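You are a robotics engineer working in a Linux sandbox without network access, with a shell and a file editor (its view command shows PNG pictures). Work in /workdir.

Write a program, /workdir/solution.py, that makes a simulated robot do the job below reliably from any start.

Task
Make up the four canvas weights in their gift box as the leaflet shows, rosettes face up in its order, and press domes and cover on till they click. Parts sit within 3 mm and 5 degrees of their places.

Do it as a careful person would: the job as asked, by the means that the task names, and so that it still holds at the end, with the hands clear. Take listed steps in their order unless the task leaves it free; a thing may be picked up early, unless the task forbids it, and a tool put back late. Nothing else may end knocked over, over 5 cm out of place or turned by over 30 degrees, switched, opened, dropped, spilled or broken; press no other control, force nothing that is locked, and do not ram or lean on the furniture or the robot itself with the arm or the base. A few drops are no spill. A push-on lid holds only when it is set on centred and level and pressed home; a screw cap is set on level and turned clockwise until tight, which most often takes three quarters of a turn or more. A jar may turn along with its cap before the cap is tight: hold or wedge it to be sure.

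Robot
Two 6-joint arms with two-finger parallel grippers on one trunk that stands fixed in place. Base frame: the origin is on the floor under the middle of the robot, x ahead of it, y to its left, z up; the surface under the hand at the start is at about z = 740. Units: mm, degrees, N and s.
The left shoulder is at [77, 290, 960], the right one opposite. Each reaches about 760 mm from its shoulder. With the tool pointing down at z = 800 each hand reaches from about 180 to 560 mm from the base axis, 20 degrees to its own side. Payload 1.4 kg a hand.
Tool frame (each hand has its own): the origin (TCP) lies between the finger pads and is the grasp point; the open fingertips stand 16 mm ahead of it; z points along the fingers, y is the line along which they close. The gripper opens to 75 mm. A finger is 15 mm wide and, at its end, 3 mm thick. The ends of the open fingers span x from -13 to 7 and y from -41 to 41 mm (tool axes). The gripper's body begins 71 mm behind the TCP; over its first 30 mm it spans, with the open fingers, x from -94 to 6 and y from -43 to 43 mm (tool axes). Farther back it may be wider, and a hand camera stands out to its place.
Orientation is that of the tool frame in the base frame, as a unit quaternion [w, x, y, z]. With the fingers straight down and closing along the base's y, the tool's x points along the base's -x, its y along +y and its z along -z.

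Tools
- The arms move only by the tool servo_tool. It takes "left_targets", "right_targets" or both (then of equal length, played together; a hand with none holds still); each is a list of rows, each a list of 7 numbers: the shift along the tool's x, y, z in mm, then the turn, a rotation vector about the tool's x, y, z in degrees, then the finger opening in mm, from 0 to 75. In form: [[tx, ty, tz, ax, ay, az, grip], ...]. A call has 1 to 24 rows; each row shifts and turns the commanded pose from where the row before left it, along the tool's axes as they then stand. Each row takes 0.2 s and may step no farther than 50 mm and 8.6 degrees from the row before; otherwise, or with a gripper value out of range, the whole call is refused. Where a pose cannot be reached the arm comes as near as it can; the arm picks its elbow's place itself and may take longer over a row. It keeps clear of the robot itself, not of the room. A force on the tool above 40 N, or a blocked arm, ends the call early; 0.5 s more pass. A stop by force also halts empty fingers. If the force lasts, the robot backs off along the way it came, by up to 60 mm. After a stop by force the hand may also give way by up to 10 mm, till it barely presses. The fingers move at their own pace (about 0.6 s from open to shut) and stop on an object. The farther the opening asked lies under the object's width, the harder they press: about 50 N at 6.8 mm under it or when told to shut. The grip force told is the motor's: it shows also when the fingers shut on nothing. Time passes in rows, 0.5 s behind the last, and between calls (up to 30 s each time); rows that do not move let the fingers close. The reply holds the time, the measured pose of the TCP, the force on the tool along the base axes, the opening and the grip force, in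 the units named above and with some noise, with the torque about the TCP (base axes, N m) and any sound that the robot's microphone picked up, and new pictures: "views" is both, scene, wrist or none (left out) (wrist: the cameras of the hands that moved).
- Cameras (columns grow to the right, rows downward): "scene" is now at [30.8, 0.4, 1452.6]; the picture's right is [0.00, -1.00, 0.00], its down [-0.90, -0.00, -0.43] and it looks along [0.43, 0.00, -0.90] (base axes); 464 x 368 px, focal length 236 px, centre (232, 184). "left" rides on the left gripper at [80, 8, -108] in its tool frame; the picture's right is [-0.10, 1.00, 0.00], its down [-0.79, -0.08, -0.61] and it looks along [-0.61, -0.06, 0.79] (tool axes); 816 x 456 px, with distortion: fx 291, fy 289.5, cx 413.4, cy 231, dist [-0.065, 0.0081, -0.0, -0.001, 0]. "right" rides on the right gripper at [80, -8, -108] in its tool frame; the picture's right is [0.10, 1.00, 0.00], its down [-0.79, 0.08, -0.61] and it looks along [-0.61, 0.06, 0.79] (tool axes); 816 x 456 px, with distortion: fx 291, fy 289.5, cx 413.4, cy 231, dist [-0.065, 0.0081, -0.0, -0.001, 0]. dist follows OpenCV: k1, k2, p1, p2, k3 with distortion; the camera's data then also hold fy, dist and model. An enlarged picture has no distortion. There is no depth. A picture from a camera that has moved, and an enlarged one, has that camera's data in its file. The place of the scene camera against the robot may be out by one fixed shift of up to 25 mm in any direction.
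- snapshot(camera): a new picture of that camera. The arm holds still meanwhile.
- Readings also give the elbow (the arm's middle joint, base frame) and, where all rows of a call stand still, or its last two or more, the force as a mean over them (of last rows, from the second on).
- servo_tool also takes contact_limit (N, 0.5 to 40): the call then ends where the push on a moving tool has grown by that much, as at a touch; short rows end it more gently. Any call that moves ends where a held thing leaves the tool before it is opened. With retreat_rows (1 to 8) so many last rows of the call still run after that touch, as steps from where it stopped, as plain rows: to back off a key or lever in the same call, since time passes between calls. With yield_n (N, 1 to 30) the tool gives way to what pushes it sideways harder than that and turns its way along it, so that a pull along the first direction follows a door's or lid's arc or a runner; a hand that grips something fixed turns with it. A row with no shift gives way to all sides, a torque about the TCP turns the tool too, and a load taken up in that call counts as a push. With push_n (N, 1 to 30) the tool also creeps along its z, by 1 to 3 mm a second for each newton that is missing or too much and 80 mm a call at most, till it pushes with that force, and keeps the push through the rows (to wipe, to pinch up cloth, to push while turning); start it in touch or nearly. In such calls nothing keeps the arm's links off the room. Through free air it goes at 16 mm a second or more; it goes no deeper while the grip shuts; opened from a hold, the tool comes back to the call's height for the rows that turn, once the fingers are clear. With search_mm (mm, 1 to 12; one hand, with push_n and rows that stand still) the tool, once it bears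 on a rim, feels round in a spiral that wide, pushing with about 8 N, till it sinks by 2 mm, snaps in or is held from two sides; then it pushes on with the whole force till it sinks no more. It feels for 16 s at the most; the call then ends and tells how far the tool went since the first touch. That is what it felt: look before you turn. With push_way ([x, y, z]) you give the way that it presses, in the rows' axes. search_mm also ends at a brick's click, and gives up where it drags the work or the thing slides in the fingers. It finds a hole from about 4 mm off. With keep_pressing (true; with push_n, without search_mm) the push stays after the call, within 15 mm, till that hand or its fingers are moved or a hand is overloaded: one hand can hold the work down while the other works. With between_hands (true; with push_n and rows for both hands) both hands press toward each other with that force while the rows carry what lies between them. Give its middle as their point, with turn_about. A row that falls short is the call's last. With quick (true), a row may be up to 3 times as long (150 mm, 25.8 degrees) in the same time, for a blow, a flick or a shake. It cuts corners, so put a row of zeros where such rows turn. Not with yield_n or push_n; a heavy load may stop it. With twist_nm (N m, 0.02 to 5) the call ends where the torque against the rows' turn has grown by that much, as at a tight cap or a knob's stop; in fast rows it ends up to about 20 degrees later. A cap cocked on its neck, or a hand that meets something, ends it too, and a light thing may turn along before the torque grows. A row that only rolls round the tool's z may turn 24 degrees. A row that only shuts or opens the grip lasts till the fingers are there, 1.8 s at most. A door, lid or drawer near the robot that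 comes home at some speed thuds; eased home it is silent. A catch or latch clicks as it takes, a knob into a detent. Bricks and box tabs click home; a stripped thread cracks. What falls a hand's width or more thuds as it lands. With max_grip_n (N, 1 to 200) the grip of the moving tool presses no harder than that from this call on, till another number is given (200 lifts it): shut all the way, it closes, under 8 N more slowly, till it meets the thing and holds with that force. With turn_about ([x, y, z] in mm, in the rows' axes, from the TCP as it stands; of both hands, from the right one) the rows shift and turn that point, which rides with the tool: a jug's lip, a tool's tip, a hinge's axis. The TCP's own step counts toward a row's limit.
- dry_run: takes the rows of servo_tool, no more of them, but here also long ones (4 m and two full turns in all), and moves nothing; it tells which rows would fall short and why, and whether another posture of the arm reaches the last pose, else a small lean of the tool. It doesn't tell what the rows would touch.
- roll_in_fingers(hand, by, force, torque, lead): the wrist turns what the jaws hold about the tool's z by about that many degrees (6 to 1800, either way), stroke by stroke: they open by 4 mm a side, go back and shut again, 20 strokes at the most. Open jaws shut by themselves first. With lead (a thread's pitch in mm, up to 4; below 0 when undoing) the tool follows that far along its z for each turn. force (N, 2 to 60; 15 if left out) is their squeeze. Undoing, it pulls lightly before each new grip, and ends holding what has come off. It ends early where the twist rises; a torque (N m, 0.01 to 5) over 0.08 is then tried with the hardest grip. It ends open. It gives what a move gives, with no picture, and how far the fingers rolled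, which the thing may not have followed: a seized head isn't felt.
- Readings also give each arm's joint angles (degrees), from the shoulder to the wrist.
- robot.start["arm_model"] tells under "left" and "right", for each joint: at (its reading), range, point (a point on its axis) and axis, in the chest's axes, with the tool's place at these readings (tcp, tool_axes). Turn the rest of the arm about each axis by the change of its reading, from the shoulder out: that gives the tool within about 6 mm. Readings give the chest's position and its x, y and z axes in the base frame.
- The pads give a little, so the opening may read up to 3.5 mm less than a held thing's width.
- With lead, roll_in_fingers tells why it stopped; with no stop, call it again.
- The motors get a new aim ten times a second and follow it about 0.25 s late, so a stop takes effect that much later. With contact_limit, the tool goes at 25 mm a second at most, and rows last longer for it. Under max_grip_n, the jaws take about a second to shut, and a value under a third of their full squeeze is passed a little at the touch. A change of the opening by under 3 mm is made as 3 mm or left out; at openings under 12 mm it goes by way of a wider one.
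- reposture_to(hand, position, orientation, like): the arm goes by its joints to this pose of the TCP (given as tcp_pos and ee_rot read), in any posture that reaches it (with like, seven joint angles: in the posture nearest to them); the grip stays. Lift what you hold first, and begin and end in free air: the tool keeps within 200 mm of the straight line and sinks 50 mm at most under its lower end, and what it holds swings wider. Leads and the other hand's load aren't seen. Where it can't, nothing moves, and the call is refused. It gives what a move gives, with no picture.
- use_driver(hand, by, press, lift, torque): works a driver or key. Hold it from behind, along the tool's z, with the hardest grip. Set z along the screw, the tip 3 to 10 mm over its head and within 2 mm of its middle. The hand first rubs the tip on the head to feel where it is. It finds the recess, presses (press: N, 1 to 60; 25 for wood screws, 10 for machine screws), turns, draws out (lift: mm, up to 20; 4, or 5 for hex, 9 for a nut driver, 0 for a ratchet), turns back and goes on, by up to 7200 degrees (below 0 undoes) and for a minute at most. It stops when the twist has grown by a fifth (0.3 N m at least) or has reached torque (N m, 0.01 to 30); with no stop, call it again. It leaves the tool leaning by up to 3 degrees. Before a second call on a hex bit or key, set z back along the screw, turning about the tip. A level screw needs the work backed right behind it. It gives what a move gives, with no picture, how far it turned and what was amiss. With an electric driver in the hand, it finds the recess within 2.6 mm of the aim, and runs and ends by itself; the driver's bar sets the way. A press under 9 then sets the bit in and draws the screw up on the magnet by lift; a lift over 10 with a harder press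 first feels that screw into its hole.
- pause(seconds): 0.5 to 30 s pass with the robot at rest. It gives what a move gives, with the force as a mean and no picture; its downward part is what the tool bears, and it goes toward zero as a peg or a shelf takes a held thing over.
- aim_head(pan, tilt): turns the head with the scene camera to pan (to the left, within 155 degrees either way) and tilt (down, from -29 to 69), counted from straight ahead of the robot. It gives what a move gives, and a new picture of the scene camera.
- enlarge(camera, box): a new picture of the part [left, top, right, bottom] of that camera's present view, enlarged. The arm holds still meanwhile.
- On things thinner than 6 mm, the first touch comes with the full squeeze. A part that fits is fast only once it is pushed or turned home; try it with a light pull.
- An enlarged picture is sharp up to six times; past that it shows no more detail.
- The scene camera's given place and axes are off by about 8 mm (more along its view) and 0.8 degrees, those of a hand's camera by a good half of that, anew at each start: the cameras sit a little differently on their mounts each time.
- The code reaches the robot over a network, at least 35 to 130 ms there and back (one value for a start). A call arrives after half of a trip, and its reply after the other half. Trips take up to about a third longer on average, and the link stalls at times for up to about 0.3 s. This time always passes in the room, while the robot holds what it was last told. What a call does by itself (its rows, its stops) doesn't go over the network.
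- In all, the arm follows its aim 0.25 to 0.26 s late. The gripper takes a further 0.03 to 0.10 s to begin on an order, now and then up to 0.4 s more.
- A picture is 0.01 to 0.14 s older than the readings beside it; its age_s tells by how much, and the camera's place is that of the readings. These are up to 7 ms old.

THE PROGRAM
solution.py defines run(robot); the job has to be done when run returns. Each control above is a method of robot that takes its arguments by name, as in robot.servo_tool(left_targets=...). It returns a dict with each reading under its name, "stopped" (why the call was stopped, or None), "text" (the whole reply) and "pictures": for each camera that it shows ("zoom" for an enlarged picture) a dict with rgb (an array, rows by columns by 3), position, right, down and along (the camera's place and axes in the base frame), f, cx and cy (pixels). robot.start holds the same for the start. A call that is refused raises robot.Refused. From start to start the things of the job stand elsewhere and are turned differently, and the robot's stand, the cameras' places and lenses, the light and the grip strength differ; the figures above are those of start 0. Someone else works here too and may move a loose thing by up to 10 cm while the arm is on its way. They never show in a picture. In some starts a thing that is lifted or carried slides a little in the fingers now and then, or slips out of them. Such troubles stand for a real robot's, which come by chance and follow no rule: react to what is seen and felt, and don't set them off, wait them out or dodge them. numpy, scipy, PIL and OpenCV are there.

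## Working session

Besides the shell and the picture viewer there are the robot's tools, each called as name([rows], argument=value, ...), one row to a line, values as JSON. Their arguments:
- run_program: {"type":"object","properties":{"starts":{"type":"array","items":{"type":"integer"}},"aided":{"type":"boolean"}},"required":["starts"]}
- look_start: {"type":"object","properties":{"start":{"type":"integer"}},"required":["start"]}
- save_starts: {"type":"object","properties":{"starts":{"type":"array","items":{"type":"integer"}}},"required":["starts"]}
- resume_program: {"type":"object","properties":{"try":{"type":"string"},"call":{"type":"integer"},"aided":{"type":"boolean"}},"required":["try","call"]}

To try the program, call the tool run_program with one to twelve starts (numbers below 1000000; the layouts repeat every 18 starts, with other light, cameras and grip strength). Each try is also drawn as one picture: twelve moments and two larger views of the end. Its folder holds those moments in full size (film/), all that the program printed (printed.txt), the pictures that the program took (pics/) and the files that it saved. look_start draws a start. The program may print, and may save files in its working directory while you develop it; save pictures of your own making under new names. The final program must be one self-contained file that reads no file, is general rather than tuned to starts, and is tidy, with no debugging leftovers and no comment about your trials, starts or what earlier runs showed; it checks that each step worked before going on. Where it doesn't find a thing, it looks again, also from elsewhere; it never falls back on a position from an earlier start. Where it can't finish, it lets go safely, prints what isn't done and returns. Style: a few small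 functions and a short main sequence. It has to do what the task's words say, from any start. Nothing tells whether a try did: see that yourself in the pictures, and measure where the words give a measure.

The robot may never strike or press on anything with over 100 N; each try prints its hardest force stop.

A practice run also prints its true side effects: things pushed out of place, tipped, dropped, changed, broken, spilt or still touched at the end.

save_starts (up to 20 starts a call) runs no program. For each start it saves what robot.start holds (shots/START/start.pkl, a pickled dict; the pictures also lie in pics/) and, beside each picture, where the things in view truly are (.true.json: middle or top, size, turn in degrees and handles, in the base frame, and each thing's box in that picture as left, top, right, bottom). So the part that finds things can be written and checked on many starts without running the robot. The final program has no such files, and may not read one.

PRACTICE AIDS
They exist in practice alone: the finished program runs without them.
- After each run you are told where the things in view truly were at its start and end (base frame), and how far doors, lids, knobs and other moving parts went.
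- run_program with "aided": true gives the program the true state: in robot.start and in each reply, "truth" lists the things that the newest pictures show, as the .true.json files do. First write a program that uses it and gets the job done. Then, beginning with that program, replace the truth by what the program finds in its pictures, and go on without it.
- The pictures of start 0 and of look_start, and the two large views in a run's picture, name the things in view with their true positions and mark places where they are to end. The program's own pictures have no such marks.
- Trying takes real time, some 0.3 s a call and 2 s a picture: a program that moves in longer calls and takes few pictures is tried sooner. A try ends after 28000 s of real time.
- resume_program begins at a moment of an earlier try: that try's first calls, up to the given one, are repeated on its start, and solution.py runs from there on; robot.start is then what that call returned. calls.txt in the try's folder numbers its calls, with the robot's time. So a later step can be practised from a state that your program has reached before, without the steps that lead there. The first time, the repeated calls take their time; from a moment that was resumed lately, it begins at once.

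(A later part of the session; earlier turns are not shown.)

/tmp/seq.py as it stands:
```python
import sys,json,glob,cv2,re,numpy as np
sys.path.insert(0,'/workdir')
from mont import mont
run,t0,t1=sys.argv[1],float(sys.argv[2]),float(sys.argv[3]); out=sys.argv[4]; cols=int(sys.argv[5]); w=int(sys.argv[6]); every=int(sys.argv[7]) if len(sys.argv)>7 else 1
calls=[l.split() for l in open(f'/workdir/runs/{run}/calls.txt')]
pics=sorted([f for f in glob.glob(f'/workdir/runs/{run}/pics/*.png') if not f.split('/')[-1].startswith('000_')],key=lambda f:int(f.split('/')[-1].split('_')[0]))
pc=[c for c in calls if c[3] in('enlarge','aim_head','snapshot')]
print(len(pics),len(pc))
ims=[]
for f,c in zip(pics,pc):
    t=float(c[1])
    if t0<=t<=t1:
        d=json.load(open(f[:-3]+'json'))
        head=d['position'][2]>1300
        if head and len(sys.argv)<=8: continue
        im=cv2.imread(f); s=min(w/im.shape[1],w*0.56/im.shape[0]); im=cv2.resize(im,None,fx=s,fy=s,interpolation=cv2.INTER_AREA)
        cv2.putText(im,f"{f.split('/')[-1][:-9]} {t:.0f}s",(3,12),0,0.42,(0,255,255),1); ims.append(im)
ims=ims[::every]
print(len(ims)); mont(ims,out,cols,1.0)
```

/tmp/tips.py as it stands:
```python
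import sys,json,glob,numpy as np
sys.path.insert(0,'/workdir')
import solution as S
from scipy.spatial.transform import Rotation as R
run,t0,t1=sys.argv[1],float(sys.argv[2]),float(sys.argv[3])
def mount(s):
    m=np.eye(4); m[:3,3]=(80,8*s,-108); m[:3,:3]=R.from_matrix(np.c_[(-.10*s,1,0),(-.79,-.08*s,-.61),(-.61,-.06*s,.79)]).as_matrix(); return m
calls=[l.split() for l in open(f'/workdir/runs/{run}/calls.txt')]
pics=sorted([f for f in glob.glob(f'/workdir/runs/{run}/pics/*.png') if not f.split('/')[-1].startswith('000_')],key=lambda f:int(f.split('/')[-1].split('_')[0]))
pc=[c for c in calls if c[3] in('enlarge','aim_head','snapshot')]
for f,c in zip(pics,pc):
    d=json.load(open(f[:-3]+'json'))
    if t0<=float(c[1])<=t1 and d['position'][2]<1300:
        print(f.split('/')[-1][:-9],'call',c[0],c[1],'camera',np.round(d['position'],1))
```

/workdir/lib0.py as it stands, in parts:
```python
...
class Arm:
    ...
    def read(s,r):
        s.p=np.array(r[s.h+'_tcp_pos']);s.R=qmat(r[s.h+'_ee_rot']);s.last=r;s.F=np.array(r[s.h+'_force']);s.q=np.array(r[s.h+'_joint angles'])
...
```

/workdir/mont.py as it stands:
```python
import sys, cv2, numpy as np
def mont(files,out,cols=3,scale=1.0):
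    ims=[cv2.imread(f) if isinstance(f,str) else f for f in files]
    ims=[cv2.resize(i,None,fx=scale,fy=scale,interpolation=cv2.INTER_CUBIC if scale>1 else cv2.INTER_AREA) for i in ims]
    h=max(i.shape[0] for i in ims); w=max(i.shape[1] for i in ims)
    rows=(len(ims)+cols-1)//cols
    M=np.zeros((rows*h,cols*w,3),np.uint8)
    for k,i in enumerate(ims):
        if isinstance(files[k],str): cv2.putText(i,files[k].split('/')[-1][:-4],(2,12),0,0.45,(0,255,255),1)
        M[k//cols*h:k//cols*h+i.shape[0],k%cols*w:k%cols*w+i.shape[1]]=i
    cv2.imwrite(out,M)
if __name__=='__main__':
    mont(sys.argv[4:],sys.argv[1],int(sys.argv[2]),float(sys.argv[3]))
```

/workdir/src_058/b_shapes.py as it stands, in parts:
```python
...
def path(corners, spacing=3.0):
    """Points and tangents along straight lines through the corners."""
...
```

View /tmp/m.jpg

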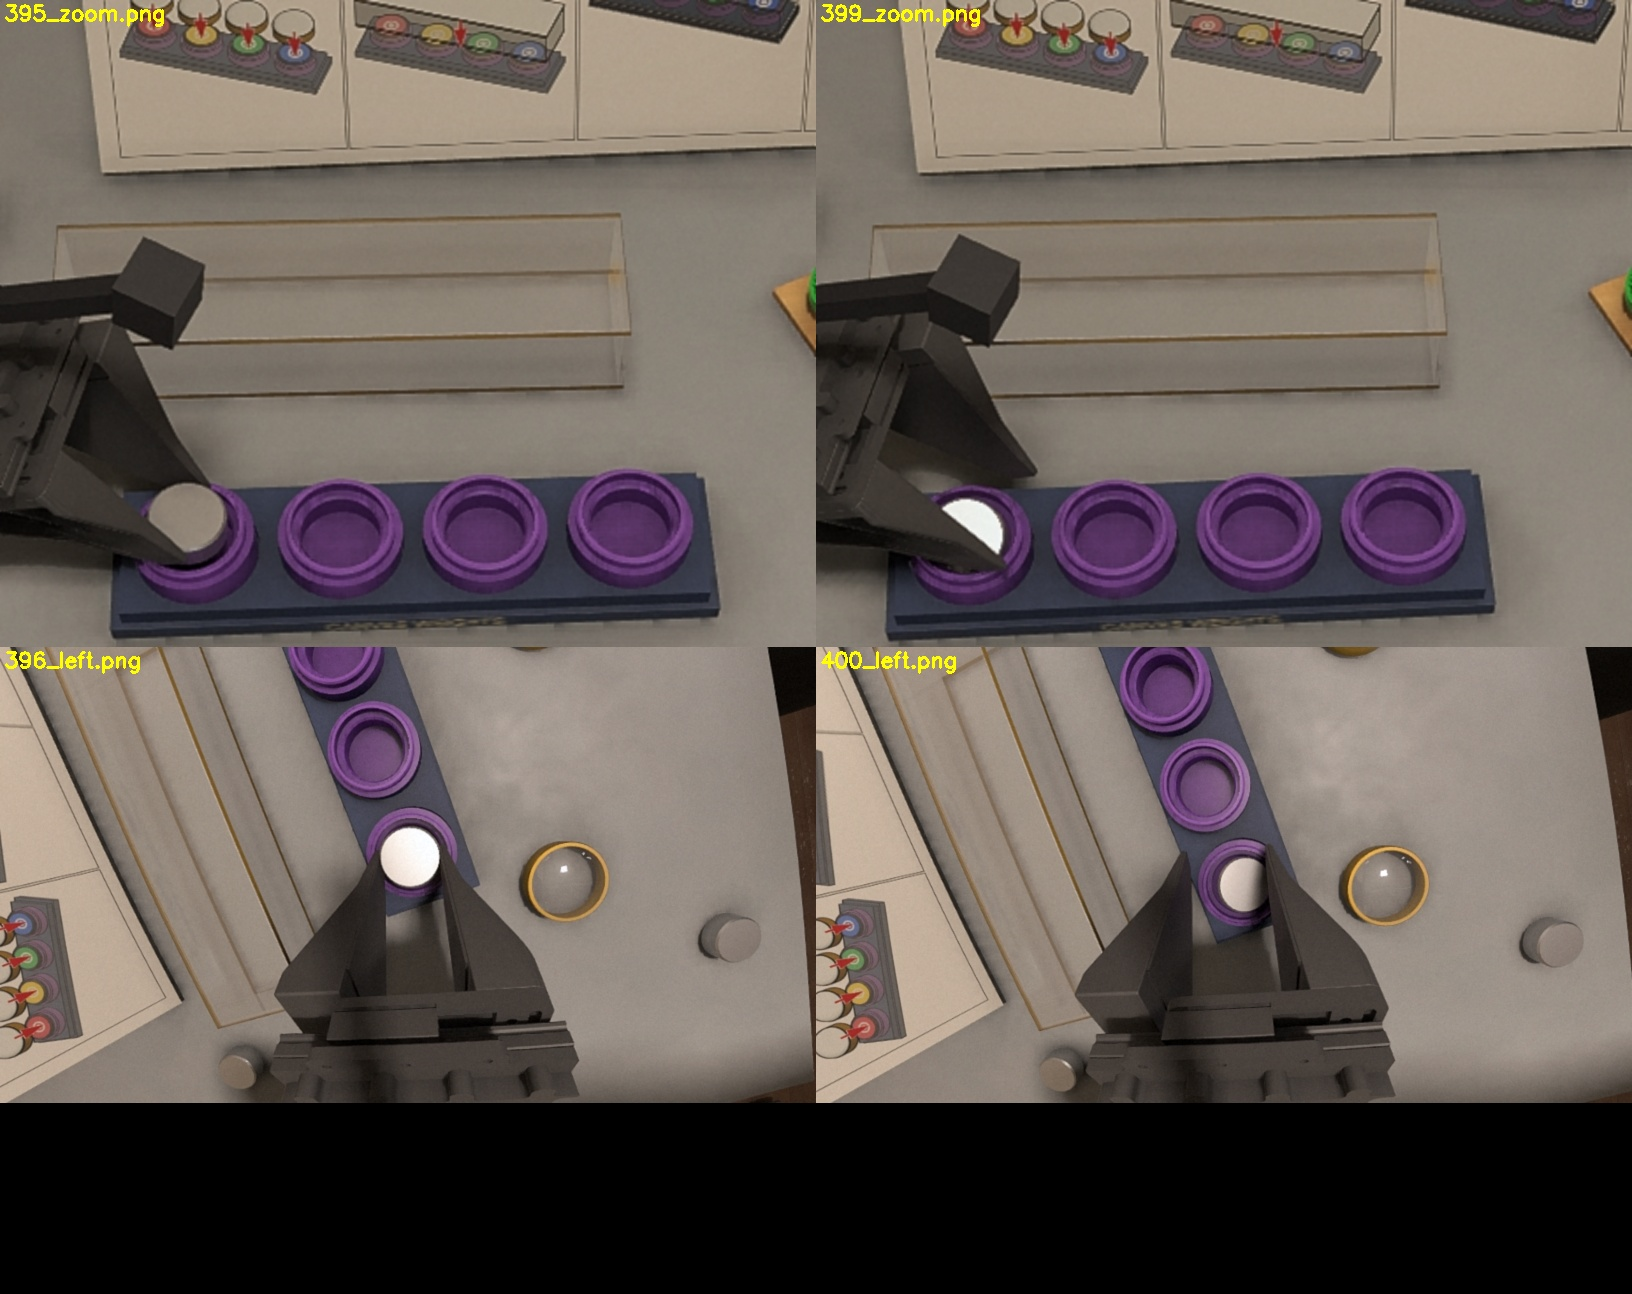

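```bash
cd /workdir; python3 - <<'E'
import cv2,glob,sys,json,numpy as np
sys.path.insert(0,'/workdir')
from mont import mont
ims=[];ends=[]
for s in range(89,101):
    R=f'/workdir/runs/061_start{s}/'
    pics=sorted(glob.glob(R+'pics/*.png'),key=lambda f:int(f.split('/')[-1].split('_')[0]))
    f=pics[-1]; i=cv2.resize(cv2.imread(f),(600,336),interpolation=cv2.INTER_AREA); cv2.putText(i,f'{s} '+f.split('/')[-1],(4,20),0,0.6,(0,255,255),2); ims.append(i)
    calls=open(R+'calls.txt').read().split('\n')
    last=max(k for k,c in enumerate(calls) if 'enlarge' in c)
    print(s,open(R+'printed.txt').read().strip(),'| last look:',calls[last],'| calls after it:',len([c for c in calls[last+1:] if c]))
    e=cv2.imread(sorted(glob.glob(R+'film/*.png'))[-1]); c=cv2.resize(e[130:250,210:430],(600,327),interpolation=cv2.INTER_CUBIC); cv2.putText(c,str(s),(4,20),0,0.7,(0,255,255),2); ends.append(c)
mont(ims,'/tmp/m.jpg',3,1.0); mont(ends,'/tmp/m2.jpg',3,1.0)
E
```

```text
89 The box is made up and closed. | last look: 862 1176.3 s enlarge | calls after it: 14
90 The box is made up and closed. | last look: 882 1172.6 s enlarge | calls after it: 13
91 The box is made up and closed. | last look: 925 1265.6 s enlarge | calls after it: 12
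92 The box is made up and closed. | last look: 872 1267.7 s enlarge | calls after it: 12
93 The box is made up and closed. | last look: 951 1267.7 s enlarge | calls after it: 15
94 The box is made up and closed. | last look: 963 1307.9 s enlarge | calls after it: 21
95 The box is made up and closed. | last look: 858 1158.4 s enlarge | calls after it: 9
96 The box is made up and closed. | last look: 1009 1350.9 s enlarge | calls after it: 13
97 The box is made up and closed. | last look: 987 1259.3 s enlarge | calls after it: 11
98 The box is made up and closed. | last look: 992 1409.9 s enlarge | calls after it: 14
99 The box is made up and closed. | last look: 897 1278.6 s enlarge | calls after it: 12
100 The box is made up and closed. | last look: 854 1211.5 s enlarge | calls after it: 9
```

View /tmp/m.jpg

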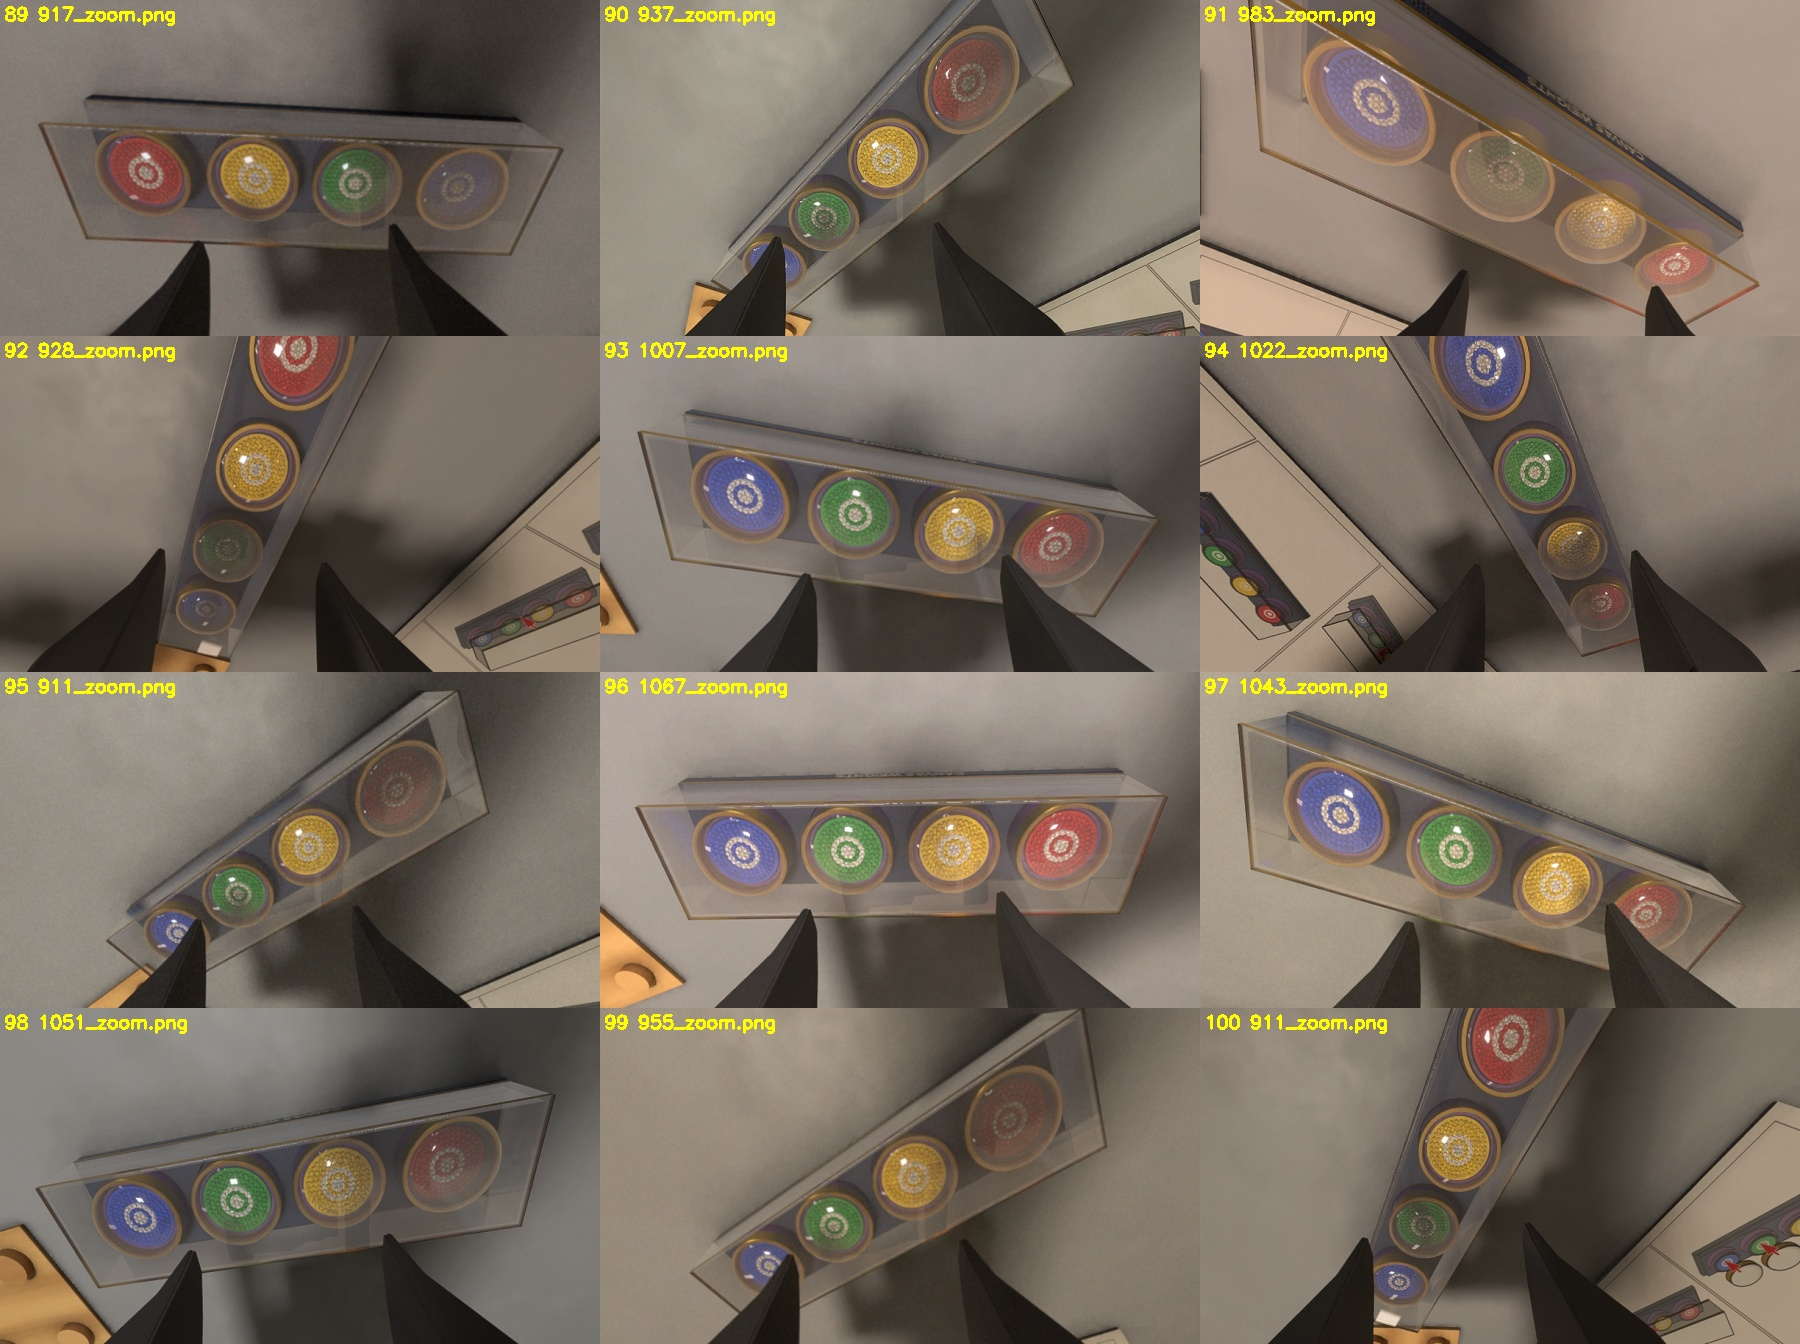

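View /tmp/m2.jpg

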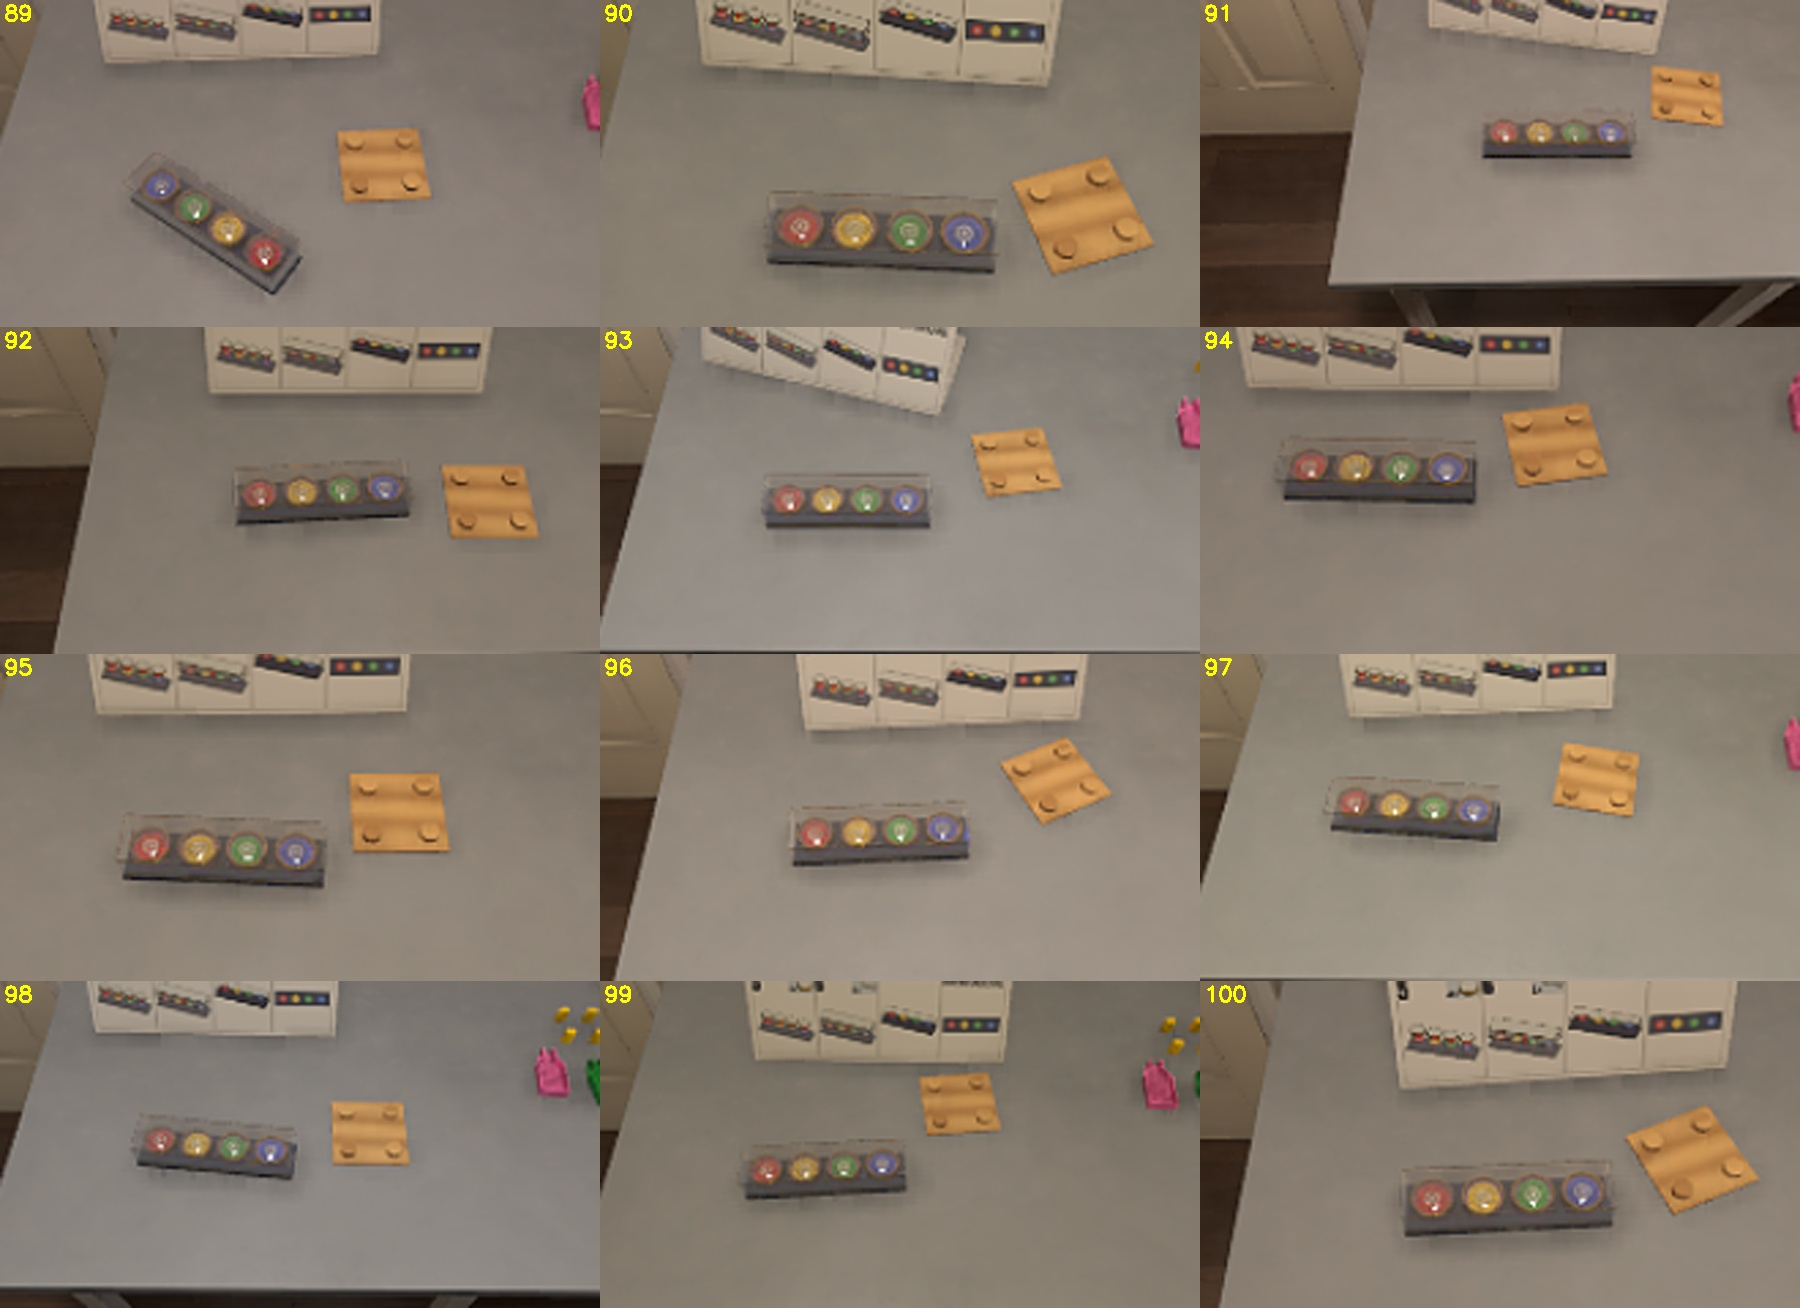

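```bash
cd /workdir; python3 /tmp/seq.py 061_start95 490 640 /tmp/m.jpg 6 300; python3 /tmp/tips.py 061_start95 490 640; cat > solution.py <<'E'
def run(robot):
    print(robot.start["stopped"], robot.start.get("heard"), robot.start["left_grip_width"], robot.start["right_grip_width"])
    robot.enlarge(camera="scene", box=[150, 100, 290, 205])
E
```

```text
185 185
24
430 call 392 491.1 camera [397.4 170.2 895.2]
433 call 395 494.4 camera [398.4 170.6 896. ]
444 call 406 505.3 camera [399.3 170.9 896. ]
450 call 412 511.1 camera [398.1 171.1 893.5]
456 call 417 516.8 camera [397.6 170.8 916.1]
459 call 420 524.5 camera [418.2 343.9 890.4]
463 call 424 527.7 camera [421.6 343.5 864.5]
467 call 428 532.1 camera [421.6 344.4 877.3]
470 call 431 536.8 camera [387.7 221.2 904.7]
478 call 438 544.3 camera [388.8 224.  896.4]
484 call 444 550.5 camera [389.6 225.7 892.7]
488 call 448 554.6 camera [389.4 225.3 891.8]
493 call 453 559.8 camera [389.6 224.7 913. ]
501 call 460 578.4 camera [ 382.  -190.6  902.9]
507 call 466 583.7 camera [ 382.5 -192.3  871.3]
511 call 470 588.0 camera [ 382.1 -192.6  885.1]
514 call 473 592.9 camera [415.8 -70.9 914.8]
525 call 484 605.0 camera [415.9 -72.8 898.7]
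530 call 488 609.3 camera [416.1 -74.  899.8]
535 call 493 615.7 camera [436.4 -70.9 926.8]
539 call 497 626.6 camera [504.8 -10.5 907.9]
546 call 504 632.8 camera [505.   -9.  875.5]
550 call 508 635.9 camera [504.3  -8.2 877.7]
555 call 512 640.0 camera [504.9  -9.  892.7]
```

View /tmp/m.jpg

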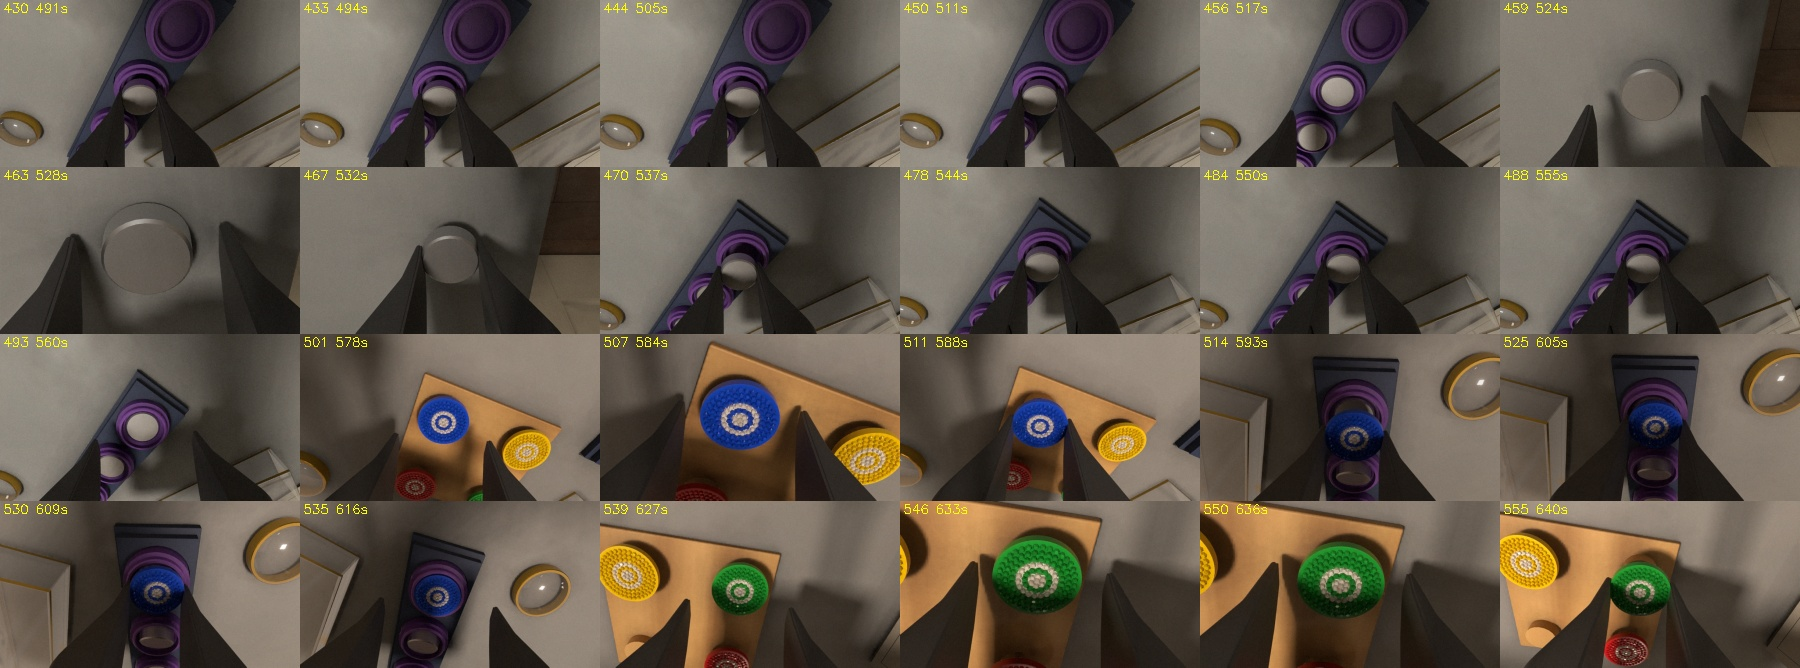

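resume_program(try="061_start93", call=873)

```text
start 93: the program ran to its end; ended at 1134 s after 1 calls; force stops 0; side effects: none; picture: runs/063_start93/film.png
truly, at the start (base frame, mm): gift box base middle [455.0, 81.0, 748.0], turned -90.0 degrees; weight shell middle [362.0, 51.0, 750.0], turned 113.0 degrees; steel slug middle [550.0, 224.0, 746.0], turned 174.0 degrees; rosette disc middle [583.0, -202.0, 757.0], turned -82.0 degrees; weight shell middle [306.0, 308.0, 750.0], turned 125.0 degrees; steel slug middle [561.0, 291.0, 746.0], turned 78.0 degrees; rosette disc middle [503.0, -143.0, 757.0], turned -82.0 degrees; weight shell middle [414.0, 282.0, 750.0], turned -84.0 degrees; steel slug middle [498.0, 254.0, 746.0], turned 66.0 degrees; rosette disc middle [573.0, -133.0, 757.0], turned -82.0 degrees; weight shell middle [391.0, 357.0, 750.0], turned 144.0 degrees; steel slug middle [533.0, 367.0, 746.0], turned -168.0 degrees; rosette disc middle [513.0, -212.0, 757.0], turned -82.0 degrees; gold-rimmed dome middle [417.0, -314.0, 749.0], turned 21.0 degrees; gold-rimmed dome middle [414.0, -104.0, 749.0], turned 56.0 degrees; gold-rimmed dome middle [359.0, 139.0, 749.0], turned -82.0 degrees
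truly, at the end (base frame, mm): gift box base middle [455.0, 81.0, 748.0], turned -90.0 degrees; weight shell middle [454.0, -3.0, 760.0], turned -137.0 degrees; steel slug middle [454.0, -3.0, 760.0], turned 146.0 degrees; rosette disc middle [455.0, 165.0, 769.0], turned -28.0 degrees; weight shell middle [455.0, 109.0, 760.0], turned 34.0 degrees; steel slug middle [455.0, 109.0, 760.0], turned -85.0 degrees; rosette disc middle [455.0, 110.0, 769.0], turned -56.0 degrees; weight shell middle [455.0, 53.0, 760.0], turned -175.0 degrees; steel slug middle [455.0, 53.0, 760.0], turned -21.0 degrees; rosette disc middle [455.0, 54.0, 769.0], turned -45.0 degrees; weight shell middle [455.0, 165.0, 760.0], turned 115.0 degrees; rosette disc middle [454.0, -2.0, 769.0], turned -41.0 degrees; gold-rimmed dome middle [454.0, -3.0, 775.0], turned -30.0 degrees; gold-rimmed dome middle [455.0, 53.0, 775.0], turned 16.0 degrees; gold-rimmed dome middle [455.0, 165.0, 775.0], turned -118.0 degrees; gold-rimmed dome middle [455.0, 109.0, 775.0], turned 166.0 degrees
stopped in row 7 (left hand): the held thing left the tool; the commanded pose is now the measured one None 48.1 11.9
```

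```bash
cd /workdir; cp tmp/final_061.py solution.py; md5sum solution.py runs/061_start89/solution.py
```

```text
72210e1f81ae5820cb382d080f5c148e  solution.py
72210e1f81ae5820cb382d080f5c148e  runs/061_start89/solution.py
```

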